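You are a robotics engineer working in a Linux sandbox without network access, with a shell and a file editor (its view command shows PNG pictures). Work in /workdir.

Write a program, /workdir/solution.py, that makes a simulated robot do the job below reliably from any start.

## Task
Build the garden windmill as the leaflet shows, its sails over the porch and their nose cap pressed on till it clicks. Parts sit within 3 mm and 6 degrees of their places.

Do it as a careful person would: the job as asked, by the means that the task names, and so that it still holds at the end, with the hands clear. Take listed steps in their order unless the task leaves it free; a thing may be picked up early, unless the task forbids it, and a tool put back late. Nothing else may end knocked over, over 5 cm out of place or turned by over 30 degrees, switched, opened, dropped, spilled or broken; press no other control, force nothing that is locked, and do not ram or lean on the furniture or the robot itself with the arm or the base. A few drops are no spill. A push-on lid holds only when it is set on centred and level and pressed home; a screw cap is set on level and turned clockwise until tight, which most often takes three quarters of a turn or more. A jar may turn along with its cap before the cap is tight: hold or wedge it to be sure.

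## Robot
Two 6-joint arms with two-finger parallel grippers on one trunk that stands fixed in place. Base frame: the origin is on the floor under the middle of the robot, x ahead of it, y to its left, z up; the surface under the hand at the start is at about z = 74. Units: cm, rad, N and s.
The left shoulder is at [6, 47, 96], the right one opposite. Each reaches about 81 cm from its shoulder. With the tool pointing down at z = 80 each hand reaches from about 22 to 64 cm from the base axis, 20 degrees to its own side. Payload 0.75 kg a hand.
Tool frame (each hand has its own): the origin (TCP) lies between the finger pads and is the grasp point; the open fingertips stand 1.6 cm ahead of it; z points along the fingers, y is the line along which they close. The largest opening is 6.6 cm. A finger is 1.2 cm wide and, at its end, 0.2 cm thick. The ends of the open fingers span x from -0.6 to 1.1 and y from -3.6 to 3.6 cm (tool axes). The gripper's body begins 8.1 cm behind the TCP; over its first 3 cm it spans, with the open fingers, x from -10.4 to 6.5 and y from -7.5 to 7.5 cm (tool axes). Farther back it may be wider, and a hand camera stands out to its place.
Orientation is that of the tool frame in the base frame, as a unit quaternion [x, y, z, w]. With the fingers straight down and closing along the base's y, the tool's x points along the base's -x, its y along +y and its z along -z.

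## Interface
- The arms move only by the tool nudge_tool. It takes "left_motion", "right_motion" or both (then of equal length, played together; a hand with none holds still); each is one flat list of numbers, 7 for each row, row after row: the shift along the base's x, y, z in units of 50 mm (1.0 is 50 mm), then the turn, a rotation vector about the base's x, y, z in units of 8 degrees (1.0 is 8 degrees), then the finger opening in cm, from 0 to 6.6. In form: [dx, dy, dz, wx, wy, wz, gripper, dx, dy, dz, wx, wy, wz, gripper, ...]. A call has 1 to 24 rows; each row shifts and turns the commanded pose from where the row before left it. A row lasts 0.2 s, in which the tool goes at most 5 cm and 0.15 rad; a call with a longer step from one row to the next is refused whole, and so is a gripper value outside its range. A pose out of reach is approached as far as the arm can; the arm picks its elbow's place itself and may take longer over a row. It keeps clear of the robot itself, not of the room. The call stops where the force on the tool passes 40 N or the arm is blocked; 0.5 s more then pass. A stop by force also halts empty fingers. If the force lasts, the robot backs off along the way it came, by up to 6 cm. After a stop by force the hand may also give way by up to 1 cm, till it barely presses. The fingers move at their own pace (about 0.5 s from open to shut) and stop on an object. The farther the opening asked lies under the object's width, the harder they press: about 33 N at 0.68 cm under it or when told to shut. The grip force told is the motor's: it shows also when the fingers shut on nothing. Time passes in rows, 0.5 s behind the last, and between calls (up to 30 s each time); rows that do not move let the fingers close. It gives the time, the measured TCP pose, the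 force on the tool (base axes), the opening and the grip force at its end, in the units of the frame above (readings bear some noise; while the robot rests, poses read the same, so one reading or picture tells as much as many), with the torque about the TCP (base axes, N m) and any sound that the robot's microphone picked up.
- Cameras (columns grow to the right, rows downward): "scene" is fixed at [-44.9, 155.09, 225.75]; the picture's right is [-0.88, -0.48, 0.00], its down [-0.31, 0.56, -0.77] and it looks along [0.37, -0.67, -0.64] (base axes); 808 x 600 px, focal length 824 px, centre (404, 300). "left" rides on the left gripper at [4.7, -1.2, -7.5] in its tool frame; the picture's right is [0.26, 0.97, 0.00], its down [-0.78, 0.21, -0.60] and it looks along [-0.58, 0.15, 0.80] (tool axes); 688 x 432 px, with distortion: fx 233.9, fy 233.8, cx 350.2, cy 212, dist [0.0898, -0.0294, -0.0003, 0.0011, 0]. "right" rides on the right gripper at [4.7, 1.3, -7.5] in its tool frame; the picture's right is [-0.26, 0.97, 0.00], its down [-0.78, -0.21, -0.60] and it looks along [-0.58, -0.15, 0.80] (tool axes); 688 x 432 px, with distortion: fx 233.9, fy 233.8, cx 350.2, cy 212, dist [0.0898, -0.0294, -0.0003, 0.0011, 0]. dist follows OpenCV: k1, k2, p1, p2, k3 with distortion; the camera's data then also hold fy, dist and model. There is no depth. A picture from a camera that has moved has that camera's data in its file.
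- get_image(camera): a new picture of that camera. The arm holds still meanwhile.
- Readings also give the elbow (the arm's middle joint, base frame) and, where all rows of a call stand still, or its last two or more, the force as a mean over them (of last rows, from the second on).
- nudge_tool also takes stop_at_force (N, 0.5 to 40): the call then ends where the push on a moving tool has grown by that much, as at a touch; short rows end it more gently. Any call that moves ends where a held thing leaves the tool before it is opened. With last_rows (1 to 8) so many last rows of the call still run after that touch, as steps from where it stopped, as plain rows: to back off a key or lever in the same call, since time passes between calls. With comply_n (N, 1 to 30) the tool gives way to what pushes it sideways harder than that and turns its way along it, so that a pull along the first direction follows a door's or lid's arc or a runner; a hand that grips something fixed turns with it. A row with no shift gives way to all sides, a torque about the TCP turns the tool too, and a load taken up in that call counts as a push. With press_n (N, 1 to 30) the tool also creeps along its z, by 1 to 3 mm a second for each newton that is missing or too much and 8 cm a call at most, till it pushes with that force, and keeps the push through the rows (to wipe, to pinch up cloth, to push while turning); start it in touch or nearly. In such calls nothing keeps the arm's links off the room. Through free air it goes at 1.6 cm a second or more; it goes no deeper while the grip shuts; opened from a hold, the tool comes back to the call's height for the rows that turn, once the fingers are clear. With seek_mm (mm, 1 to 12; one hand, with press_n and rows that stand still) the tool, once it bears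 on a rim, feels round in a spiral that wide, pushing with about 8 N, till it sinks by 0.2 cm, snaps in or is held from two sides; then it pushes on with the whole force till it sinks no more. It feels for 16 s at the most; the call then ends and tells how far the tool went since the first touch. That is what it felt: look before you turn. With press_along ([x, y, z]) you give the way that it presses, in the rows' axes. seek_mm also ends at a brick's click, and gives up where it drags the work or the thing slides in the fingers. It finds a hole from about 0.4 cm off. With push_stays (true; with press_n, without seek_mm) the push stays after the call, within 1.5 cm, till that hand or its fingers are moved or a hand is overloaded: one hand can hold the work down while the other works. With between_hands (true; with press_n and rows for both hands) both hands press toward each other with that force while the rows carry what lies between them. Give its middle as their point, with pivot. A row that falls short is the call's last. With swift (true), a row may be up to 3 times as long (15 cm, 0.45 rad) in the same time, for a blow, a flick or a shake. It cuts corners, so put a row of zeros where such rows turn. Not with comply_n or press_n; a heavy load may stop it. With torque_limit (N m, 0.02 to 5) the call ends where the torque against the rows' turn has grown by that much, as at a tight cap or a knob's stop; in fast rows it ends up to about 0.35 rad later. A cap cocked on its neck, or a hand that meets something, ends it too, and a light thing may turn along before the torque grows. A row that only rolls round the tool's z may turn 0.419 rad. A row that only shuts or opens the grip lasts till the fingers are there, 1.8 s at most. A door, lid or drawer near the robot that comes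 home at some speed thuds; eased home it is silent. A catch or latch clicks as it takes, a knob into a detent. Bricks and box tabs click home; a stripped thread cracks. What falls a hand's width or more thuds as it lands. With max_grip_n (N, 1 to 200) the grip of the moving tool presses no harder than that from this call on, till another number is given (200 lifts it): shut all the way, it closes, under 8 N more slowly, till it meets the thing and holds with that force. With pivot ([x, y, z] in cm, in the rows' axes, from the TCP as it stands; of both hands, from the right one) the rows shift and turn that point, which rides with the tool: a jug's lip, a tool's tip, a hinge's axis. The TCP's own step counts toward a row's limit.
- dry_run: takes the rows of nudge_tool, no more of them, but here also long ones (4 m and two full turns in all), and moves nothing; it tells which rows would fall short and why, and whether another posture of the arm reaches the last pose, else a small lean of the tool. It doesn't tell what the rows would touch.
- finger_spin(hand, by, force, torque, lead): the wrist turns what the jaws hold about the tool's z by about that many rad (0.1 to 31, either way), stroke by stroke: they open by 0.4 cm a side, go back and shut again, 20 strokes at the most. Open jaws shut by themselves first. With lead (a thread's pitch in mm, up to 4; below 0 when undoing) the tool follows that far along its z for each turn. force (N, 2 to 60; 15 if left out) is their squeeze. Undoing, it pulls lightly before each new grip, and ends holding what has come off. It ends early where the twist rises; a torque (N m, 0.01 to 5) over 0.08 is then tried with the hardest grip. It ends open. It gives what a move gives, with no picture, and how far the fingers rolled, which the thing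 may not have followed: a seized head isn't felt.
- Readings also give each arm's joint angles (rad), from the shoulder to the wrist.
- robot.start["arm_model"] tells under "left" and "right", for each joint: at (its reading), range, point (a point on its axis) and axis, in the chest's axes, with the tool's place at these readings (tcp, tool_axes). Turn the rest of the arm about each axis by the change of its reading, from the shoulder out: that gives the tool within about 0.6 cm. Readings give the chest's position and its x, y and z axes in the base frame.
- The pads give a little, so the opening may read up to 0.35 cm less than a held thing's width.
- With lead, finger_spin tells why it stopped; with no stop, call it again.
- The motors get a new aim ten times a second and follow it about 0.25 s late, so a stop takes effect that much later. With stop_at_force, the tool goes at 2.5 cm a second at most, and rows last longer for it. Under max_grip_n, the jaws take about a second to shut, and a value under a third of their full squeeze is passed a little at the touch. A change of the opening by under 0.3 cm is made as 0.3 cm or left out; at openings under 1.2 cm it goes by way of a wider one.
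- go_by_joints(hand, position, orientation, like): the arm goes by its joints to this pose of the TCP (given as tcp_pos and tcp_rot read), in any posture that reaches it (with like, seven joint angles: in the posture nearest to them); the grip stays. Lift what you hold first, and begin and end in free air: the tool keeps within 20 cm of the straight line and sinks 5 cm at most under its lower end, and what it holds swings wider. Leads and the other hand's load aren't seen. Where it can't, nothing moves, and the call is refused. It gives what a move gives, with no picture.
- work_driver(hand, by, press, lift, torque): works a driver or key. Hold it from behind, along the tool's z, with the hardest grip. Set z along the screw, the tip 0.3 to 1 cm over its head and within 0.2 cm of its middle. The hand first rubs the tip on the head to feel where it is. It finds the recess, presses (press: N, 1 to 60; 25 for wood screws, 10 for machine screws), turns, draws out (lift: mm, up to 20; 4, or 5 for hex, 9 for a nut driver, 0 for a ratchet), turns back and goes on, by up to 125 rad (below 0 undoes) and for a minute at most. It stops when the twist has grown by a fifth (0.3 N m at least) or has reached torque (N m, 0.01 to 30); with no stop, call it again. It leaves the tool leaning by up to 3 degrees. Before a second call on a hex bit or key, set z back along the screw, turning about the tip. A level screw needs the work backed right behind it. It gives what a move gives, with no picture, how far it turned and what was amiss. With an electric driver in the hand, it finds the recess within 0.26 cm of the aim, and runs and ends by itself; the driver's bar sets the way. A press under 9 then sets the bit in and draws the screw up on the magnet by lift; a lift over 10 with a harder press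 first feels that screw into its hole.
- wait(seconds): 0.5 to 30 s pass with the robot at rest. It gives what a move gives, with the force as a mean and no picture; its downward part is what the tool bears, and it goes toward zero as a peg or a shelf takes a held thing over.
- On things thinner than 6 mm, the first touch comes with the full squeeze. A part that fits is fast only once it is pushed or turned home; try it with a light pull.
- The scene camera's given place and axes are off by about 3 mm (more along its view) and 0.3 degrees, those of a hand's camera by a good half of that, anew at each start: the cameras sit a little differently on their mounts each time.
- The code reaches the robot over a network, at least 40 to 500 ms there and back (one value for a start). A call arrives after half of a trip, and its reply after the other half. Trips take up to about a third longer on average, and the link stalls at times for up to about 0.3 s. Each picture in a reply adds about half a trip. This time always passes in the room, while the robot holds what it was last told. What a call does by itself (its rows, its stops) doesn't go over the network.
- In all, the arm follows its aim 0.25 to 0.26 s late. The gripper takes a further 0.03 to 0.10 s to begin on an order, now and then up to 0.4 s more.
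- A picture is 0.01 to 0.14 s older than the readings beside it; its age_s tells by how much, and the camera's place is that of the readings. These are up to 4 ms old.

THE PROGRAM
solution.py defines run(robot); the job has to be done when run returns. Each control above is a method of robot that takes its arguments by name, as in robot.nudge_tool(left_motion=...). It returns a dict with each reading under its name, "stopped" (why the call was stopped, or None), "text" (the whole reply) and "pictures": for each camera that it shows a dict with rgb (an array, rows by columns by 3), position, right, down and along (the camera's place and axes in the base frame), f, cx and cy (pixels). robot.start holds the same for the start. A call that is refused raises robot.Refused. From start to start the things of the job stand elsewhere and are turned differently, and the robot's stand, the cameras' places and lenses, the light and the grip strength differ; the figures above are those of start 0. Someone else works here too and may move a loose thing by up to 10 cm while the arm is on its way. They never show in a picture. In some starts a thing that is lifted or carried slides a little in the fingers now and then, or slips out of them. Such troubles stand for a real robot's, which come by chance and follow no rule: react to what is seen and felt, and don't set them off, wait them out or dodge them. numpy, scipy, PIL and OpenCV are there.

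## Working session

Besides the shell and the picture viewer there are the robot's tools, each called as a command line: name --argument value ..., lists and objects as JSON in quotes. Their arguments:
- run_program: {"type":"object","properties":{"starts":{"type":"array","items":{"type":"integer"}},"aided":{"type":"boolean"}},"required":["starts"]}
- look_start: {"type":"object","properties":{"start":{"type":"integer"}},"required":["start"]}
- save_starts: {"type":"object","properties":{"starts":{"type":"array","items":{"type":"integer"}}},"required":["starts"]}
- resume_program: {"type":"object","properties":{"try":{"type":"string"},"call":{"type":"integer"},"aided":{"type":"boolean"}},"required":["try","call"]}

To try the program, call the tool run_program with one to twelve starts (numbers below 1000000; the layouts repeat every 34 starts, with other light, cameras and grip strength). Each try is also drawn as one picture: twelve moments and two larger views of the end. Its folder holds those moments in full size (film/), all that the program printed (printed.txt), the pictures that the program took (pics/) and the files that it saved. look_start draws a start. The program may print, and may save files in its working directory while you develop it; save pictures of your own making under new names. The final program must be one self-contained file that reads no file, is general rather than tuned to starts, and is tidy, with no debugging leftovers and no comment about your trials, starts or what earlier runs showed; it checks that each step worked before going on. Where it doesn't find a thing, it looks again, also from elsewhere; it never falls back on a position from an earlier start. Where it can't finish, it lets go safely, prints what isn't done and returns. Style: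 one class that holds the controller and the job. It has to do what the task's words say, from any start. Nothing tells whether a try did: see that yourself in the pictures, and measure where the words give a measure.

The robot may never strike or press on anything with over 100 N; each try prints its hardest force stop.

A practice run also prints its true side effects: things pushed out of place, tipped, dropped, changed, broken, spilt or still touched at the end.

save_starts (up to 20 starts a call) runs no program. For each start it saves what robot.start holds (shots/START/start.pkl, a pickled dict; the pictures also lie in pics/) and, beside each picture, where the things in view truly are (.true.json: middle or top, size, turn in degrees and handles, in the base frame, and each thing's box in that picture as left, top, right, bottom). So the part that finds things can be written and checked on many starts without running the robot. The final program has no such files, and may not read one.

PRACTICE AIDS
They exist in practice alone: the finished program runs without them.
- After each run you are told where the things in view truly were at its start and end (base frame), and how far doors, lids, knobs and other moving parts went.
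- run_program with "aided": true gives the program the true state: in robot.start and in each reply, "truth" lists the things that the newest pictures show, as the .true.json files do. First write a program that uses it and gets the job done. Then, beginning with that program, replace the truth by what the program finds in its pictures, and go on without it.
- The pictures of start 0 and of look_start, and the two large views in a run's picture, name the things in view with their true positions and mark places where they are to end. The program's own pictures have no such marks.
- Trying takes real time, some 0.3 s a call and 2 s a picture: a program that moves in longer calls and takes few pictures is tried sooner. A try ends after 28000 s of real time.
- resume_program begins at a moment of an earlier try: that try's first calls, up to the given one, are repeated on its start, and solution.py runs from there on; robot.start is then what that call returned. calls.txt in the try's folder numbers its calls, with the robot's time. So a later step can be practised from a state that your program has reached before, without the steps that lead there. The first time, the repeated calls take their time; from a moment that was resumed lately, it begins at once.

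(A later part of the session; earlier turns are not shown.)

```bash
cd /workdir && ls -la . src dev tmp | head -120
```

```text
.:
total 48
drwxr-xr-x  9 agent agent 4096 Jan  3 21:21 .
drwxr-xr-x 22 root  root  4096 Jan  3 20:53 ..
drwxr-xr-x  2 agent agent 4096 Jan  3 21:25 dev
drwxr-xr-x  2 agent agent 4096 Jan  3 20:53 pics
drwxr-xr-x  9 agent agent 4096 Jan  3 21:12 runs
drwxr-xr-x 39 agent agent 4096 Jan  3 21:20 shots
-rw-r--r--  1 agent agent 5477 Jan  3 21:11 solution.py
drwxr-xr-x  2 agent agent 4096 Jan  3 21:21 src
drwxr-xr-x  3 agent agent 4096 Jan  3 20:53 start0
drwxr-xr-x  2 agent agent 4096 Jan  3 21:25 tmp

dev:
total 52
drwxr-xr-x 2 agent agent 4096 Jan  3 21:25 .
drwxr-xr-x 9 agent agent 4096 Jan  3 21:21 ..
-rw-r--r-- 1 agent agent 4486 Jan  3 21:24 ba.py
-rw-r--r-- 1 agent agent 3972 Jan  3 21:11 base.py
-rw-r--r-- 1 agent agent 2454 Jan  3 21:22 dims.py
-rw-r--r-- 1 agent agent 1342 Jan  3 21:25 kerr.py
-rw-r--r-- 1 agent agent  754 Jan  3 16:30 mont.py
-rw-r--r-- 1 agent agent  450 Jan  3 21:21 o1.py
-rw-r--r-- 1 agent agent 6603 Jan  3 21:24 shapes.py
-rw-r--r-- 1 agent agent 8093 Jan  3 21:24 vcore.py

src:
total 12
drwxr-xr-x 2 agent agent 4096 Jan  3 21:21 .
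drwxr-xr-x 9 agent agent 4096 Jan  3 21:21 ..
-rw-r--r-- 1 agent agent 1855 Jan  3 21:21 a_geom.py

tmp:
total 12960
drwxr-xr-x 2 agent agent    4096 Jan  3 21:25 .
drwxr-xr-x 9 agent agent    4096 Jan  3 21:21 ..
-rw-r--r-- 1 agent agent 1184982 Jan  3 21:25 a.png
-rw-r--r-- 1 agent agent 2569588 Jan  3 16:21 all0.png
-rw-r--r-- 1 agent agent 2647893 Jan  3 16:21 all12.png
-rw-r--r-- 1 agent agent 2174070 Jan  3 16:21 all24.png
-rw-r--r-- 1 agent agent 2977791 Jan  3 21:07 b.png
-rw-r--r-- 1 agent agent   22660 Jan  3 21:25 ba.pkl
-rw-r--r-- 1 agent agent    4473 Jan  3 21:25 basd.pkl
-rw-r--r-- 1 agent agent     767 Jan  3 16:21 crops.py
-rw-r--r-- 1 agent agent    1397 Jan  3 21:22 fit_deck.pkl
-rw-r--r-- 1 agent agent    1597 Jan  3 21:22 fit_floor.pkl
-rw-r--r-- 1 agent agent    2951 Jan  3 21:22 fit_foot.pkl
-rw-r--r-- 1 agent agent    1108 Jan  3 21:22 fit_large.pkl
-rw-r--r-- 1 agent agent    1503 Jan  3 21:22 fit_medium.pkl
-rw-r--r-- 1 agent agent    1303 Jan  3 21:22 fit_porch.pkl
-rw-r--r-- 1 agent agent    1630 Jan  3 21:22 fit_rack.pkl
-rw-r--r-- 1 agent agent    1254 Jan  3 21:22 fit_red.pkl
-rw-r--r-- 1 agent agent    1605 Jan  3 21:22 fit_roof.pkl
-rw-r--r-- 1 agent agent    1504 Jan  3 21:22 fit_small.pkl
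-rw-r--r-- 1 agent agent    1658 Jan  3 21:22 fit_white.pkl
-rw-r--r-- 1 agent agent   19959 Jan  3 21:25 kerr_left.pkl
-rw-r--r-- 1 agent agent   27862 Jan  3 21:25 kerr_right.pkl
-rw-r--r-- 1 agent agent     650 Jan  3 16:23 kin.py
-rw-r--r-- 1 agent agent     636 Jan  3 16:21 lay.py
-rw-r--r-- 1 agent agent 1554910 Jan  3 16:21 s0.png
-rw-r--r-- 1 agent agent     412 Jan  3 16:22 u.py
```

```bash
cd /workdir && cat src/a_geom.py dev/base.py dev/vcore.py
```

```text
"""Builds the garden windmill with two arms, guided by the cameras.

Every part has a solid model. Its edges are fitted to the pictures, which gives the place of the
part, of the hand's camera and of whatever the hand holds. Lengths are in cm, angles in rad.
"""
from types import SimpleNamespace as Bag

import cv2
import numpy as np
from scipy.spatial import ConvexHull
from scipy.spatial.transform import Rotation

DEG = np.pi / 180
TABLE = 74.0
HANDS = ("left", "right")


# ---------------------------------------------------------------- poses

def rot_x(a):
    c, s = np.cos(a), np.sin(a)
    return np.array([[1, 0, 0], [0, c, -s], [0, s, c]])


def rot_y(a):
    c, s = np.cos(a), np.sin(a)
    return np.array([[c, 0, s], [0, 1, 0], [-s, 0, c]])


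def rot_z(a):
    c, s = np.cos(a), np.sin(a)
    return np.array([[c, -s, 0], [s, c, 0], [0, 0, 1]])


def frame(position=(0, 0, 0), axes=np.eye(3)):
    pose = np.eye(4)
    pose[:3, :3], pose[:3, 3] = axes, position
    return pose


def upright(x, y, z, yaw=0.0):
    return frame((x, y, z), rot_z(yaw))


def inverse(pose):
    return frame(-pose[:3, :3].T @ pose[:3, 3], pose[:3, :3].T)


def apply(pose, points):
    return np.asarray(points) @ pose[:3, :3].T + pose[:3, 3]


def shifted(pose, by):
    return frame(pose[:3, 3] + by, pose[:3, :3])


def twist(step):
    """The pose of a shift and a rotation vector."""
    return frame(step[:3], Rotation.from_rotvec(step[3:]).as_matrix())


def untwist(pose):
    return np.r_[pose[:3, 3], Rotation.from_matrix(pose[:3, :3]).as_rotvec()]


def yaw_of(pose):
    return np.arctan2(pose[1, 0], pose[0, 0])


def wrap(angle, period=2 * np.pi):
    return (angle + period / 2) % period - period / 2


def length(vector):
    return np.linalg.norm(vector, axis=-1)


def unit(vector):
    return vector / (length(vector)[..., None] + 1e-12)

import numpy as np, pickle
from scipy.spatial.transform import Rotation as Rot
import cv2
np.set_printoptions(precision=3,suppress=True,linewidth=200)
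def rx(a): c,s=np.cos(a),np.sin(a); return np.array([[1,0,0],[0,c,-s],[0,s,c]])
def ry(a): c,s=np.cos(a),np.sin(a); return np.array([[c,0,s],[0,1,0],[-s,0,c]])
def rz(a): c,s=np.cos(a),np.sin(a); return np.array([[c,-s,0],[s,c,0],[0,0,1]])
SH={'left':np.array([6,47,96.]),'right':np.array([6,-47,96.])}
SG={'left':np.array([-1,1,1,-1,1,-1.]),'right':np.ones(6)}
def tool(head=0,pitch=0,roll=0):
    return rz(np.radians(head))@ry(np.pi-np.radians(pitch))@rz(np.radians(roll))
def fk(h,q):
    A=rz(q[0])@ry(q[1]); B=A@ry(q[2]); R=B@rz(q[3])@ry(q[4])@rz(q[5])
    return SH[h]+A@[5.955,0,30]+B@[0,0,30]+19.97*R[:,2],R
def wrap(a): return (a+np.pi)%(2*np.pi)-np.pi
def ik(h,p,R):
    w=np.array(p)-19.97*R[:,2]-SH[h]
    q0=np.arctan2(w[1],w[0]); r=np.hypot(w[0],w[1]); D=np.hypot(r,w[2])
    L1=np.hypot(30,5.955); b=np.arctan2(5.955,30)
    c=(D*D-L1*L1-900)/(2*L1*30)
    if abs(c)>1: return None
    e=np.arccos(c); q3=e+b
    q1=np.arctan2(r,w[2])-np.arctan2(30*np.sin(e),L1+30*np.cos(e))-b
    M=(rz(q0)@ry(q1+q3)).T@R
    q5=np.arccos(np.clip(M[2,2],-1,1)); q4=np.arctan2(M[1,2],M[0,2]); q6=np.arctan2(M[2,1],-M[2,0])
    if abs(q4)>np.pi/2+0.3: q4,q5,q6=wrap(q4+np.pi),-q5,wrap(q6+np.pi)
    return np.array([q0,q1,q3,q4,q5,q6])
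def az(h,p): return np.degrees(np.arctan2(p[1]-SH[h][1],p[0]-SH[h][0]))
class X:
    def __init__(s,robot):
        s.r=robot; s.last=robot.start
        s.c={h:np.delete(robot.start['arm_model'][h]['at'],2)*SG[h] for h in ('left','right')}
        s.g={'left':6.6,'right':6.6}
        s.log=[]
    def pose(s,h):
        return np.array(s.last[h+'_tcp_pos']),Rot.from_quat(s.last[h+'_tcp_rot']).as_matrix()
    def q(s,h): return np.delete(s.last[h+'_joint angles'],2)*SG[h]
    def send(s,h,qs,**kw):
        rows=[];p0,R0=fk(h,s.c[h])
        for q in qs:
            p,R=fk(h,q)
            rows.append(list((p-p0)/5)+list(np.degrees(Rot.from_matrix(R@R0.T).as_rotvec())/8)+[s.g[h]]); p0,R0=p,R
        for i in range(0,len(rows),24):
            s.last=s.r.nudge_tool(**{h+'_motion':[float(x) for r in rows[i:i+24] for x in r]},**kw)
            s.note()
        s.c[h]=np.array(qs[-1])
        s.log.append((h,s.c[h].copy(),s.q(h),{k:v for k,v in s.last.items() if k!='pictures'}))
    def note(s):
        for l in s.last['text'].split('\n'):
            if not l.startswith(('time','left_','right_','chest','left joints','right joints')): print('NOTE',l)
    def joints(s,h,q,step=3,**kw):
        (p0,R0),(p,R)=fk(h,s.c[h]),fk(h,q)
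        n=int(max(1,np.ceil(max(np.linalg.norm(p-p0)/step,Rot.from_matrix(R@R0.T).magnitude()/0.1,np.abs(q-s.c[h]).max()/0.08))))
        s.send(h,[s.c[h]+(q-s.c[h])*(i+1)/n for i in range(n)],**kw)
    def pic(s,c,name):
        r=s.r.get_image(camera=c)
        r=dict(r); r['read']={k:v for k,v in s.last.items() if k not in('pictures',)}; r['cmd']={h:s.c[h].copy() for h in s.c}
        pickle.dump(r,open(name+'.pkl','wb'))
        cv2.imwrite(name+'.png',r['pictures'][c]['rgb'][:,:,::-1])
        return r
CAM={'left':(np.array([4.7,-1.2,-7.5]),np.array([[0.2588,0.9659,0],[-0.7765,0.2081,-0.5948],[-0.5745,0.1539,0.8039]]).T),
     'right':(np.array([4.7,1.3,-7.5]),np.array([[-0.2588,0.9659,0],[-0.7765,-0.2081,-0.5948],[-0.5745,-0.1539,0.8039]]).T)}
def view(h,t,R,dist,up=15):
    c,C=CAM[h]
    d=C@np.array([0,-np.sin(np.radians(up)),np.cos(np.radians(up))])
    return np.array(t)-R@(c+dist*d)
def sync(x,h,p):
    R=tool(az(h,p),0)
    x.last=x.r.go_by_joints(hand=h,position=list(p),orientation=list(Rot.from_matrix(R).as_quat())); x.c[h]=ik(h,p,R)
def go(x,h,q,n=2):
    x.joints(h,q-np.array([0,0.03,0,0,0,0]))
    for i in range(n):
        e=q-x.q(h)
        if np.abs(e).max()<0.01: break
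        x.joints(h,x.c[h]+np.clip(e,-.06,.06))
def ok(q): return q is not None and 0.45<q[2]<2.5 and abs(q[4])>0.25 and abs(q[5])<2.95
exec(open('/workdir/src/a_geom.py').read())
np.set_printoptions(precision=3,suppress=True,linewidth=200)
COLOURS=dict(table=(215,180,120),green=(62,122,92),brick=(200,100,78),slab=(155,153,146),white=(238,236,230),pale=(238,198,132),
  thatch=(172,142,86),tar=(80,78,74),red=(230,68,55),cream=(238,230,190),yellow=(245,205,50),rack=(135,98,58),block=(175,130,80),iron=(58,54,50),
  plank=(205,165,102),pane=(50,50,50),door=(40,85,55))
def box(x0,x1,y0,y1,z0,z1): return np.array([(x,y,z) for x in (x0,x1) for y in (y0,y1) for z in (z0,z1)],float)
def post(w,d,z0,z1): return box(-w/2,w/2,-d/2,d/2,z0,z1)
def lathe(n,*rings):
    a=(np.arange(n)+.5)*2*np.pi/n
    return np.array([(w/2/np.cos(np.pi/n)*np.cos(t),w/2/np.cos(np.pi/n)*np.sin(t),z) for w,z in rings for t in a])
def prism(outline,y0,y1): return np.array([(x,y,z) for y in (y0,y1) for x,z in outline],float)
def around(n,solids): return [(v@rot_z(k*2*np.pi/n).T,c) for k in range(n) for v,c in solids]
def make_model(shapes,spacing=0.25):
    solids=[];ia=[];ib=[];tt=[];base=0
    for verts,colour in shapes:
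        hull=ConvexHull(verts)
        _,first=np.unique(hull.equations.round(4)+0.0,axis=0,return_index=True)
        planes=hull.equations[first]
        on=np.abs(verts@planes[:,:3].T+planes[:,3])<1e-3
        for a,b in zip(*np.nonzero(np.triu(on.astype(int)@on.T,1)>=2)):
            n=int(round(length(verts[a]-verts[b])/spacing))
            ia+=[base+a]*n; ib+=[base+b]*n; tt+=list((np.arange(n)+.5)/max(n,1))
        solids.append(Bag(verts=verts,planes=planes,colour=np.array(COLOURS[colour],float))); base+=len(verts)
    V=np.vstack([s.verts for s in solids]); ia,ib,tt=np.array(ia),np.array(ib),np.array(tt)
    P=V[ia]+(V[ib]-V[ia])*tt[:,None]
    keep=np.ones(len(P),bool)
    for s in solids: keep&=(P@s.planes[:,:3].T+s.planes[:,3]).max(1)>-1e-3
    return Bag(solids=solids,verts=V,points=P[keep],tangents=unit(V[ib]-V[ia])[keep],ia=ia[keep],ib=ib[keep],tt=tt[keep])
def cast(bodies,rays):
    """bodies: (model, pose in camera). rays (M,2) normalised."""
    d=np.c_[rays,np.ones(len(rays))]
    depth=np.full(len(d),np.inf);colour=np.zeros((len(d),3));normal=np.zeros((len(d),3));owner=np.full(len(d),-1)
    for k,(model,pose) in enumerate(bodies):
        def within(verts,idx):
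            v=apply(pose,verts)
            if v[:,2].max()<0.3: return idx[:0]
            if v[:,2].min()<0.3: return idx
            v=v[:,:2]/v[:,2:]; r=rays[idx]
            return idx[((r>=v.min(0))&(r<=v.max(0))).all(1)]
        near=within(model.verts,np.arange(len(d)))
        if not len(near): continue
        for s in model.solids:
            i=within(s.verts,near)
            if not len(i): continue
            n=s.planes[:,:3]@pose[:3,:3].T; o=n@pose[:3,3]-s.planes[:,3]
            nd=d[i]@n.T+1e-12; t=o/nd
            tin=np.where(nd<0,t,-np.inf); f=tin.argmax(1); tin=tin.max(1)
            hit=(tin<np.where(nd>0,t,np.inf).min(1))&(tin>0)&(tin<depth[i]); i=i[hit]
            depth[i]=tin[hit];colour[i]=s.colour;normal[i]=n[f[hit]];owner[i]=k
    return depth,colour,normal,owner
def tones(rgb):
    r,g,b=rgb[...,0],rgb[...,1],rgb[...,2]; s=r+g+b+60
    return np.stack([s/520,3.5*(r-g)/s,1.6*(r+g-2*b)/s],-1)
MAPS={}
def prepare(pic):
    rgb=pic['rgb'];f=pic['f'];h,w=rgb.shape[:2]
    if 'dist' in pic:
        K=np.array([[f,0,pic['cx']],[0,pic['fy'],pic['cy']],[0,0,1]]);K2=K.copy();K2[1,1]=f
        rgb=cv2.undistort(rgb,K,np.array(pic['dist']),None,K2)
    A=np.array([pic['right'],pic['down'],pic['along']]).T
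    pose=frame(pic['position'],Rotation.from_matrix(A).as_matrix())
    free=np.zeros((h,w),np.uint8);free[3:-3,3:-3]=1
    free&=cv2.erode((rgb.max(2)>0).astype(np.uint8),np.ones((7,7)))
    return Bag(rgb=rgb,f=f,centre=np.array([pic['cx'],pic['cy']]),pose=pose,free=free,tone=tones(cv2.GaussianBlur(rgb.astype(np.float32),(0,0),0.6)).astype(np.float32))
def project(view,P): return P[...,:2]/np.maximum(P[...,2:],1e-3)*view.f+view.centre
def lookup(img,uv):
    uv=np.asarray(uv,np.float32); sh=uv.shape[:-1]; uv=uv.reshape(sh[0],-1,2)
    out=cv2.remap(img,uv,None,cv2.INTER_LINEAR,borderMode=cv2.BORDER_CONSTANT)
    return out.reshape(sh+img.shape[2:])
def outline(view,bodies,up,which=None):
    """visible edge samples"""
    P=[];T=[];B=[];I=[]
    for k,(m,pose) in enumerate(bodies):
        if which is not None and k not in which: continue
        p=apply(pose,m.points); ok=(p[:,2]>2)&(lookup(view.free,project(view,p))>0)
        i=np.nonzero(ok)[0]
        P.append(p[i]);T.append(m.tangents[i]@pose[:3,:3].T);B.append(np.full(len(i),k));I.append(i)
    P,T,B,I=map(np.concatenate,(P,T,B,I))
    r=P[:,:2]/P[:,2:]; t=T[:,:2]-r*T[:,2:]; span=length(t)*view.f/P[:,2]; t=unit(t); n=np.c_[-t[:,1],t[:,0]]
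    depth,colour,normal,owner=cast(bodies,np.r_[r-2e-4*n,r+2e-4*n]); N=len(P)
    shade=np.where(owner<0,1,0.42+0.58*np.clip(normal@up,-0.2,1)); colour[owner<0]=COLOURS['table']
    tone=tones(colour*shade[:,None]); step=tone[N:]-tone[:N]
    near=np.minimum(depth[:N],depth[N:])
    ok=(np.abs(near-P[:,2])<0.03+0.002*P[:,2])&(length(step)>0.1)
    return Bag(points=P[ok],normals=n[ok],step=step[ok],body=B[ok],index=I[ok],open=((owner[:N]<0)|(owner[N:]<0))[ok],span=span[ok])
def response(change,step,open_):
    size=length(change); cos=(change*unit(step)).sum(-1)/(size+1e-6)
    return size*np.maximum(np.clip(cos,0,1)**2,0.15*open_)
def candidates(view,e,reach):
    s=np.arange(-reach-1.5,reach+1.6,0.5); uv=project(view,e.points); t=np.c_[e.normals[:,1],-e.normals[:,0]]
    line=uv[:,None]+s[None,:,None]*e.normals[:,None]
    prof=sum(lookup(view.tone,line+k*t[:,None]) for k in (-1.2,0,1.2))/3
    r=response(prof[:,4:]-prof[:,:-4],e.step[:,None],e.open[:,None])
    a,b,c=r[:,:-2],r[:,1:-1],r[:,2:]
    peak=(b>a)&(b>=c)&(b>0.03)
    off=s[3:-3]+0.25*(c-a)/np.maximum(2*b-a-c,1e-6)*peak
    ref=0.04+0.25*length(e.step)[:,None]
    return off,peak*b*b/(b*b+ref*ref)
def jacobian(view,e,pose):
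    """pixels along normal per twist of frame `pose` (in camera)."""
    P=e.points; g=np.c_[e.normals,-(e.normals*P[:,:2]).sum(1)/P[:,2]]*view.f/P[:,2:]
    g=g@pose[:3,:3]; p=apply(inverse(pose),P)
    return np.c_[g,np.cross(p,g)]
def solve(J,off,q,info,pull,sigmas,wt=1):
    x=np.zeros(J.shape[1]); rows=np.arange(len(J))
    for sg in sigmas:
        d=off-(J@x)[:,None]; like=q/(1+(d/sg)**2)**2; b=like.argmax(1)
        w=like[rows,b]*wt; y=off[rows,b]
        H=(J*w[:,None]).T@J/sg**2*0.25+info
        x=np.linalg.solve(H,(J*w[:,None]).T@y/sg**2*0.25+pull)
    return x,H,w,y-J@x
def slide(view,e,reach,step=2):
    if not hasattr(view,'grad'):
        t=cv2.GaussianBlur(view.tone,(0,0),1.3); view.grad=[cv2.Sobel(t,-1,1,0)/2,cv2.Sobel(t,-1,0,1)/2]
    k=np.linspace(0,len(e.points)-1,min(200,len(e.points))).astype(int)
    g=np.arange(-reach,reach+1,step); S=np.stack(np.meshgrid(g,g),-1).reshape(-1,2)
    uv=project(view,e.points[k])[:,None]+S
    ch=lookup(view.grad[0],uv)*e.normals[k,0,None,None]+lookup(view.grad[1],uv)*e.normals[k,1,None,None]
    r=response(ch,e.step[k,None],e.open[k,None]); ref=0.04+0.25*length(e.step[k])[:,None]
    sc=(r*r/(r*r+ref*ref)).mean(0)
    return S[sc.argmax()],sc.max()
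def draw(view,e,box=None,scale=3,w=None):
    uv=project(view,e.points)
    if box is None:
        box=np.r_[np.maximum(uv.min(0)-12,0),uv.max(0)+12].astype(int)
    im=cv2.resize(view.rgb[box[1]:box[3],box[0]:box[2],::-1],None,fx=scale,fy=scale,interpolation=cv2.INTER_CUBIC)
    for i,p in enumerate((uv-box[:2]+.5)*scale-.5):
        cv2.circle(im,tuple(int(round(v*16)) for v in p),16,(255,255,0) if w is None or w[i]>0.25 else (255,0,255),-1,cv2.LINE_AA,4)
    return im
def sheet(ims,cols,size,name):
    out=[]
    for im in ims:
        s=min(size[0]/im.shape[1],size[1]/im.shape[0]); im=cv2.resize(im,None,fx=s,fy=s,interpolation=cv2.INTER_AREA)
        out.append(cv2.copyMakeBorder(im,0,max(0,size[1]-im.shape[0]),0,max(0,size[0]-im.shape[1]),0)[:size[1],:size[0]])
    while len(out)%cols: out.append(np.zeros_like(out[0]))
    cv2.imwrite(name,np.vstack([np.hstack(out[i:i+cols]) for i in range(0,len(out),cols)]))
```

```bash
cd /workdir && cat dev/shapes.py dev/kerr.py; cat solution.py | head -150
```

```text
from vcore import *
def window(w,h,z,y_of,t=0.06,f=0.2):
    def pl(w,z0,z1,t): return np.array([(x,-y_of(zz)-d,zz) for x in (-w/2,w/2) for zz in (z0,z1) for d in (-0.05,t)])
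    return [(pl(w,z-h/2,z+h/2,t),'white')]
def foot(p):
    return [(post(15,15,0,p.hs),'slab'),(lathe(8,(p.w0,p.hs),(p.w1,p.h)),'brick'),(post(p.peg,p.peg,p.h,p.top),'pale'),
      (box(-p.fx-p.ft,-p.fx,-p.fy,-p.w0/2+.1,p.hs,p.fz),'white'),(box(p.fx,p.fx+p.ft,-p.fy,-p.w0/2+.1,p.hs,p.fz),'white'),(box(-p.fx-p.ft,p.fx+p.ft,-p.fy-p.ft,-p.fy,p.hs,p.fz),'white')]
def deck(p):
    t=np.tan(np.pi/8)
    def wall(a,b): return np.array([(s*r*t,-r,z) for s in (-1,1) for r in (a,b) for z in (p.hp,p.hw)])
    c=np.array([(p.sl,-p.r1,0),(p.sl,-p.r2,0)]); c2=(c*[-1,1,1])@rot_z(np.pi/4).T
    c=np.vstack([c,c2,[(p.r2*t,-p.r2,0)]])
    return [(lathe(8,(2*p.r3,p.z0),(2*p.r3,p.hp)),'plank'),(lathe(8,(p.wc,0),(p.wc,p.h)),'white'),(post(p.peg,p.peg,p.h,p.top),'pale')]+around(8,[(wall(p.r0,p.r1),'green'),(wall(p.r2,p.r3),'green'),(np.vstack([c+[0,0,p.hp],c+[0,0,p.hw]]),'green')])
def storey(p):
    return [(lathe(8,(p.w0,0),(p.w1,p.h)),'thatch'),(post(p.peg,p.peg,p.h,p.top),'pale')]+around(4,window(p.ww,p.wh,p.wz,lambda z:(p.w0+(p.w1-p.w0)*z/p.h)/2))
def floor(p):
    s=[(box(-p.w/2,p.w/2,-p.l/2,p.l/2,0,p.h),'green'),(box(-p.tx,p.tx,p.ge,p.tb,p.h,p.top),'pale')]
    for k in (-1,1):
        s+=[(box(k*p.gx,k*p.tx,p.c1,p.ge,p.h,p.top),'pale'),(box(k*p.gx,k*p.tx,p.tf,p.c0,p.h,p.top),'pale'),(box(k*p.cx,k*p.tx,p.c0,p.c1,p.h,p.top),'pale')]
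    return s
def porch(p):
    return [(box(-p.w/2,p.w/2,-p.d/2,p.d/2,0,p.h),'white'),(prism([(-p.rw/2,p.h),(p.rw/2,p.h),(0,p.top)],-p.d/2,p.d/2),'red'),(box(-p.dw/2,p.dw/2,-p.d/2-.05,-p.d/2+.05,p.d0,p.d1),'door')]
def railing(p):
    return [(post(5.4,.5,0,p.b),'white'),(post(5.4,.5,p.t,3.2),'white')]+[(post(p.bw,p.bt,p.b,p.t)+[(k-3)*p.sp,0,0],'white') for k in range(7)]
def rack(p):
    s=[(post(p.w,p.l,0,p.h),'rack')]
    for k in range(4):
        y=(k-1.5)*p.row
        s+=[(box(-p.rl/2,p.rl/2,y+j*p.g,y+j*p.g2,p.h,p.hr),'rack') for j in (-1,1)]
        s+=[(v+[j*p.col/2,y,1.0],c) for j in (-1,1) for v,c in railing(p)]
    return s
def sails(col):
    def f(p):
        a=p.hub/2
        return around(2,[(box(p.hx/2,a,-p.huby/2,p.huby/2,0,p.h),'green'),(box(-p.hx/2,p.hx/2,p.hy/2,p.huby/2,0,p.h),'green'),(box(a,p.L,-p.sw/2,p.sw/2,p.s0,p.s1),'green'),(box(p.b0,p.b1,-p.bw,-p.sw/2,p.z0,p.z1),col)])
    return f
def roof(p):
    arc=[(p.w/2*np.cos(a),p.h0+(p.h-p.h0)*np.sin(a)) for a in np.linspace(0,np.pi,11)]
    arc2=[((p.w/2-p.e)*np.cos(a),p.h0+(p.h-p.h0-p.e)*np.sin(a)) for a in np.linspace(0,np.pi,11)]
    y0,y1=-p.l/2-.03,-p.l/2+.1
    return [(prism([(-p.w/2,0),(p.w/2,0)]+arc,-p.l/2,p.l/2),'tar'),(prism(arc2,y0,y1),'pale'),(box(p.n,p.f,y0,y1,0,p.h0),'pale'),(box(-p.f,-p.n,y0,y1,0,p.h0),'pale'),
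       (box(-p.n,p.n,y0-.01,y1,p.h0,p.nh),'hole'),(prism([(-p.hw/2,3),(p.hw/2,3),(-p.hw/2,p.h-.04),(p.hw/2,p.h-.04),(0,p.h+.02)],p.hy-p.hl/2,p.hy+p.hl/2),'hole')]
def shaft(p):
    s=[(post(p.t,1.6,0,p.z1),'iron'),(post(2,1.6,p.c0,p.c1),'iron'),(post(p.t2,p.d2,p.z1,p.z2),'iron'),(post(p.t3,p.d3,p.z2,p.z3),'iron'),(lathe(12,(p.pin,p.z3),(p.pin,10.7),(p.pin/2,10.9)),'iron')]
    return [(v+[0,0,.6],c) for v,c in s]+[(box(-p.bw/2,p.bw/2,p.y0,p.y1,0,p.bh),'block'),(box(-p.bw/2,p.bw/2,p.y2,p.y0,0,p.bl),'block'),(post(p.hw,p.hw,p.bl-.1,p.bl+.01)+[0,p.hy,0],'hole')]
def fin(p):
    return [(lathe(12,(p.pin,0),(p.pin,p.z0)),'red'),(lathe(16,(p.d,p.z0),(p.d,p.z1),(p.d*.5,p.z2)),'red'),(lathe(12,*[(p.b*np.sin(a),p.zb-p.bh/2*np.cos(a)) for a in (.5,1.05,1.6,2.2,2.85)]),'red')]
def nose(p):
    return [(lathe(20,(p.d,0),(p.d,p.h),(p.d*.65,p.h+(p.top-p.h)*.62),(p.d*.15,p.top)),'yellow')]
COLOURS['hole']=(15,15,15)
S=dict(
 foot=(foot,dict(hs=1.3,w0=9.6,w1=9.6,h=6,peg=3,top=7.2,fx=1.4,ft=.3,fy=6.8,fz=1.8),['top']),
 deck=(deck,dict(z0=0,hp=1.3,hw=1.8,r0=7.1,r1=7.4,r2=8.0,r3=8.3,sl=2.75,wc=9.2,h=2,peg=3,top=3.2),['r3','top']),
 large=(storey,dict(w0=9.2,w1=8,h=4.6,peg=3,top=5.8,ww=1.5,wh=1.8,wz=2.3),['w0','top']),
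 medium=(storey,dict(w0=8,w1=6.8,h=4.4,peg=3,top=5.6,ww=1.3,wh=1.8,wz=2.2),['w0','top']),
 small=(storey,dict(w0=6.8,w1=5.6,h=4.2,peg=3,top=5.4,ww=1.2,wh=1.6,wz=2.1),['w0','top']),
 floor=(floor,dict(w=5.8,l=7.7,h=1.8,top=2.6,tx=1.85,tb=3.4,ge=2.95,gx=.5,c0=-2.9,c1=-2.05,cx=1.1,tf=-3.4),['w','top']),
 porch=(porch,dict(w=2.6,d=1.7,h=3.1,rw=2.6,top=3.9,dw=1.5,d0=.5,d1=2.8),['w','top']),
 rack=(rack,dict(w=14,l=12.6,h=1,row=3.4,rl=13.5,g=.3,g2=.7,hr=1.7,col=7,b=1,t=2.7,bw=.4,bt=.35,sp=.82),['row','col']),
 white=(sails('cream'),dict(hub=2.65,huby=2.65,hx=.85,hy=1.25,h=1.0,L=11,sw=.6,s0=0,s1=.45,b0=3.05,b1=11,bw=3.25,z0=0.1,z1=.3),['s0','z0']),
 red=(sails('red'),dict(hub=2.65,huby=2.65,hx=.9,hy=.65,h=1.0,L=11,sw=.6,s0=0,s1=.45,b0=3.05,b1=11,bw=3.25,z0=0.1,z1=.3),['s0','z0']),
 roof=(roof,dict(w=5.8,l=7.8,h0=1.3,h=4.1,e=.3,n=.5,f=1.9,nh=1.7,hw=.65,hl=.65,hy=0),[]),
 shaft=(shaft,dict(t=.8,z1=7.7,c0=5.1,c1=5.8,t2=.8,d2=1.2,z2=8.9,t3=.6,d3=.8,z3=10,pin=.4,bw=6,y0=-2.5,y1=2.5,y2=-8,bh=3.6,bl=2.4,hw=.7,hy=-5.5),[]),
 fin=(fin,dict(pin=.5,z0=1,d=1.3,z1=2.5,z2=2.8,b=1.1,bh=1.2,zb=3.4),[]),
 nose=(nose,dict(d=2.2,h=1.6,top=2.2),[]),
)
POSE=dict(foot=(47.8,-4.8,-94),deck=(51.1,18.55,-86),large=(59.3,39,-27),medium=(46,34.9,79),small=(30.8,38.8,-144),floor=(30.9,-6.6,108),porch=(58.6,7.4,-173),rack=(34.1,15.35,-88.5),
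  white=(46,-26.5,93),red=(55.7,-27.3,96.5),roof=(35.7,-26.4,24.2),shaft=(37.3,-43.5,-79),fin=(31.3,-35.5,0),nose=(34.7,6.2,0))
import pickle,glob,json,os
def load(f):
    r=pickle.load(open(f,'rb')); h=list(r['pictures'])[0]; v=prepare(r['pictures'][h]); v.hand=h; v.name=f.split('/')[-1][:-4]; v.rec=r
    poly={'right':[[(280,176),(292,198),(250,432),(0,432),(0,280),(90,262),(150,250)],[(426,137),(688,140),(688,432),(560,432),(426,170)]],
          'left':[[(272,134),(275,170),(130,432),(0,432),(0,130)],[(424,175),(560,245),(688,275),(688,432),(455,432),(415,198)]]}.get(h,[])
    for p in poly: cv2.fillPoly(v.free,[np.array(p)],0)
    return v
def ortho(v,pose,z,ext,res=40):
    """pose: object in camera"""
    xs=np.arange(ext[0],ext[1],1/res); ys=np.arange(ext[3],ext[2],-1/res); X,Y=np.meshgrid(xs,ys)
    uv=project(v,apply(pose,np.stack([X,Y,np.full_like(X,z)],-1)))
    im=cv2.remap(v.rgb[:,:,::-1],uv.astype(np.float32),None,cv2.INTER_CUBIC)
    for x in range(int(np.ceil(ext[0])),int(ext[1])+1):
        for y in range(int(np.ceil(ext[2])),int(ext[3])+1):
            cv2.drawMarker(im,(int(round((x-ext[0])*res)),int(round((ext[3]-y)*res))),(255,0,255) if x and y else (255,255,0),0,5)
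    return im
from shapes import *
import base
files,Cs,P,poses=pickle.load(open('/workdir/tmp/ba.pkl','rb')); sd=pickle.load(open('/workdir/tmp/basd.pkl','rb'))
bad='large6 medium0 nose0 nose2 porch1 small5'.split()
def F(h,q): p,R=base.fk(h,q); return frame(p,R)
def jac(h,q): return np.array([untwist(inverse(F(h,q))@F(h,q+1e-5*np.eye(6)[j]))/1e-5 for j in range(6)]).T
for h in ('right','left'):
    rows=[]
    for f,C,s in zip(files,Cs,sd):
        r=pickle.load(open(f,'rb')); n=f.split('/')[-1][:-4]
        if h not in r['pictures'] or n in bad: continue
        pic=r['pictures'][h]; V=frame(pic['position'],Rotation.from_matrix(np.array([pic['right'],pic['down'],pic['along']]).T).as_matrix())
        T=frame(r['read'][h+'_tcp_pos'],Rotation.from_quat(r['read'][h+'_tcp_rot']).as_matrix()); q=np.delete(r['read'][h+'_joint angles'],2)*base.SG[h]
        M=inverse(T)@V; e=untwist(inverse(T)@C@inverse(M))
        rows.append((n,q,e,M,s,T))
    print(h,'mount',np.mean([untwist(r[3]) for r in rows],0).round(4).tolist(),np.std([untwist(r[3]) for r in rows],0))
    for n,q,e,M,s,T in rows[:26]:
        print('%-8s'%n,' '.join('%5.2f'%x for x in q),'| tool',' '.join('%5.1f'%x for x in np.r_[e[:3]*10,e[3:]/DEG]),'| dq',' '.join('%5.0f'%x for x in np.linalg.solve(jac(h,q),e)*1000))
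    pickle.dump(rows,open(f'/workdir/tmp/kerr_{h}.pkl','wb'))
import numpy as np, pickle
from scipy.spatial.transform import Rotation as Rot
import cv2
np.set_printoptions(precision=3,suppress=True,linewidth=200)
def rx(a): c,s=np.cos(a),np.sin(a); return np.array([[1,0,0],[0,c,-s],[0,s,c]])
def ry(a): c,s=np.cos(a),np.sin(a); return np.array([[c,0,s],[0,1,0],[-s,0,c]])
def rz(a): c,s=np.cos(a),np.sin(a); return np.array([[c,-s,0],[s,c,0],[0,0,1]])
SH={'left':np.array([6,47,96.]),'right':np.array([6,-47,96.])}
SG={'left':np.array([-1,1,1,-1,1,-1.]),'right':np.ones(6)}
def tool(head=0,pitch=0,roll=0):
    return rz(np.radians(head))@ry(np.pi-np.radians(pitch))@rz(np.radians(roll))
def fk(h,q):
    A=rz(q[0])@ry(q[1]); B=A@ry(q[2]); R=B@rz(q[3])@ry(q[4])@rz(q[5])
    return SH[h]+A@[5.955,0,30]+B@[0,0,30]+19.97*R[:,2],R
def wrap(a): return (a+np.pi)%(2*np.pi)-np.pi
def ik(h,p,R):
    w=np.array(p)-19.97*R[:,2]-SH[h]
    q0=np.arctan2(w[1],w[0]); r=np.hypot(w[0],w[1]); D=np.hypot(r,w[2])
    L1=np.hypot(30,5.955); b=np.arctan2(5.955,30)
    c=(D*D-L1*L1-900)/(2*L1*30)
    if abs(c)>1: return None
    e=np.arccos(c); q3=e+b
    q1=np.arctan2(r,w[2])-np.arctan2(30*np.sin(e),L1+30*np.cos(e))-b
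    M=(rz(q0)@ry(q1+q3)).T@R
    q5=np.arccos(np.clip(M[2,2],-1,1)); q4=np.arctan2(M[1,2],M[0,2]); q6=np.arctan2(M[2,1],-M[2,0])
    if abs(q4)>np.pi/2+0.3: q4,q5,q6=wrap(q4+np.pi),-q5,wrap(q6+np.pi)
    return np.array([q0,q1,q3,q4,q5,q6])
def az(h,p): return np.degrees(np.arctan2(p[1]-SH[h][1],p[0]-SH[h][0]))
class X:
    def __init__(s,robot):
        s.r=robot; s.last=robot.start
        s.c={h:np.delete(robot.start['arm_model'][h]['at'],2)*SG[h] for h in ('left','right')}
        s.g={'left':6.6,'right':6.6}
        s.log=[]
    def pose(s,h):
        return np.array(s.last[h+'_tcp_pos']),Rot.from_quat(s.last[h+'_tcp_rot']).as_matrix()
    def q(s,h): return np.delete(s.last[h+'_joint angles'],2)*SG[h]
    def send(s,h,qs,**kw):
        rows=[];p0,R0=fk(h,s.c[h])
        for q in qs:
            p,R=fk(h,q)
            rows.append(list((p-p0)/5)+list(np.degrees(Rot.from_matrix(R@R0.T).as_rotvec())/8)+[s.g[h]]); p0,R0=p,R
        for i in range(0,len(rows),24):
            s.last=s.r.nudge_tool(**{h+'_motion':[float(x) for r in rows[i:i+24] for x in r]},**kw)
            s.note()
        s.c[h]=np.array(qs[-1])
        s.log.append((h,s.c[h].copy(),s.q(h),{k:v for k,v in s.last.items() if k!='pictures'}))
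    def note(s):
        for l in s.last['text'].split('\n'):
            if not l.startswith(('time','left_','right_','chest','left joints','right joints')): print('NOTE',l)
    def joints(s,h,q,step=3,**kw):
        (p0,R0),(p,R)=fk(h,s.c[h]),fk(h,q)
        n=int(max(1,np.ceil(max(np.linalg.norm(p-p0)/step,Rot.from_matrix(R@R0.T).magnitude()/0.1,np.abs(q-s.c[h]).max()/0.08))))
        s.send(h,[s.c[h]+(q-s.c[h])*(i+1)/n for i in range(n)],**kw)
    def pic(s,c,name):
        r=s.r.get_image(camera=c)
        r=dict(r); r['read']={k:v for k,v in s.last.items() if k not in('pictures',)}; r['cmd']={h:s.c[h].copy() for h in s.c}
        pickle.dump(r,open(name+'.pkl','wb'))
        cv2.imwrite(name+'.png',r['pictures'][c]['rgb'][:,:,::-1])
        return r
CAM={'left':(np.array([4.7,-1.2,-7.5]),np.array([[0.2588,0.9659,0],[-0.7765,0.2081,-0.5948],[-0.5745,0.1539,0.8039]]).T),
     'right':(np.array([4.7,1.3,-7.5]),np.array([[-0.2588,0.9659,0],[-0.7765,-0.2081,-0.5948],[-0.5745,-0.1539,0.8039]]).T)}
def view(h,t,R,dist,up=15):
    c,C=CAM[h]
    d=C@np.array([0,-np.sin(np.radians(up)),np.cos(np.radians(up))])
    return np.array(t)-R@(c+dist*d)
def sync(x,h,p):
    R=tool(az(h,p),0)
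    x.last=x.r.go_by_joints(hand=h,position=list(p),orientation=list(Rot.from_matrix(R).as_quat())); x.c[h]=ik(h,p,R)
def go(x,h,q,n=2):
    x.joints(h,q-np.array([0,0.03,0,0,0,0]))
    for i in range(n):
        e=q-x.q(h)
        if np.abs(e).max()<0.01: break
        x.joints(h,x.c[h]+np.clip(e,-.06,.06))
def ok(q): return q is not None and 0.45<q[2]<2.5 and abs(q[4])>0.25 and abs(q[5])<2.95
def run(robot):
    x=X(robot)
    sync(x,'left',[30,40,105]); sync(x,'right',[35,-20,102])
    def tour(h,name,t,dist,views):
        a=az(h,t)
        for i,(dh,pitch,roll) in enumerate(views):
            R=tool(a+dh,pitch,roll)
            p=view(h,t,R,dist)
            q=ik(h,p,R); qu=ik(h,p+[0,0,7],R)
            if not ok(q) or not ok(qu) or q[4]<0: print('skip',name,i,end=';'); continue
            go(x,h,qu,0); go(x,h,q)
            x.pic(h,f'{name}{i}')
            go(x,h,qu,0)
    V=[(0,0,0),(0,-15,80),(0,-15,165),(0,-15,-80),(70,30,0),(-70,30,0)]
    tour('right','floor',[30.9,-6.6,76.5],13,V)
    tour('right','roof',[35,-27.7,77.5],14,V+[(0,-30,168)])
    tour('right','shaft',[37.3,-43.5,84],17,V+[(0,20,0)])
    tour('right','white',[46,-27,75],16,V)
    tour('right','red',[55,-26,75],16,V+[(0,25,0)])
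    F=[(0,30,0),(0,10,0),(-40,35,0),(40,35,0),(0,25,60),(0,25,-60),(0,25,165)]
    tour('right','foot',[47.8,-4.8,79],18,F)
    go(x,'right',ik('right',[30,-35,105],tool(0)),0)
    tour('left','lfoot',[47.8,-4.8,79],18,F)
    tour('left','nose',[34.7,6.2,76],14,[(0,25,0),(-50,35,0),(0,0,0)])
    tour('left','rack',[34,15,77],16,V)
    tour('left','deck',[51.1,18.6,76],18,V+[(0,25,0),(0,0,160)])
    tour('left','porch',[58.6,7.4,77],13,[(0,30,0),(0,20,0),(40,35,0),(-30,35,0),(0,35,165)])
    tour('left','large',[59.3,39,78],15,V+[(0,25,0)])
    tour('left','medium',[46,34.9,78],15,V)
    tour('left','small',[30.8,38.8,78],15,V)
    pickle.dump(x.log,open('log.pkl','wb'))
```

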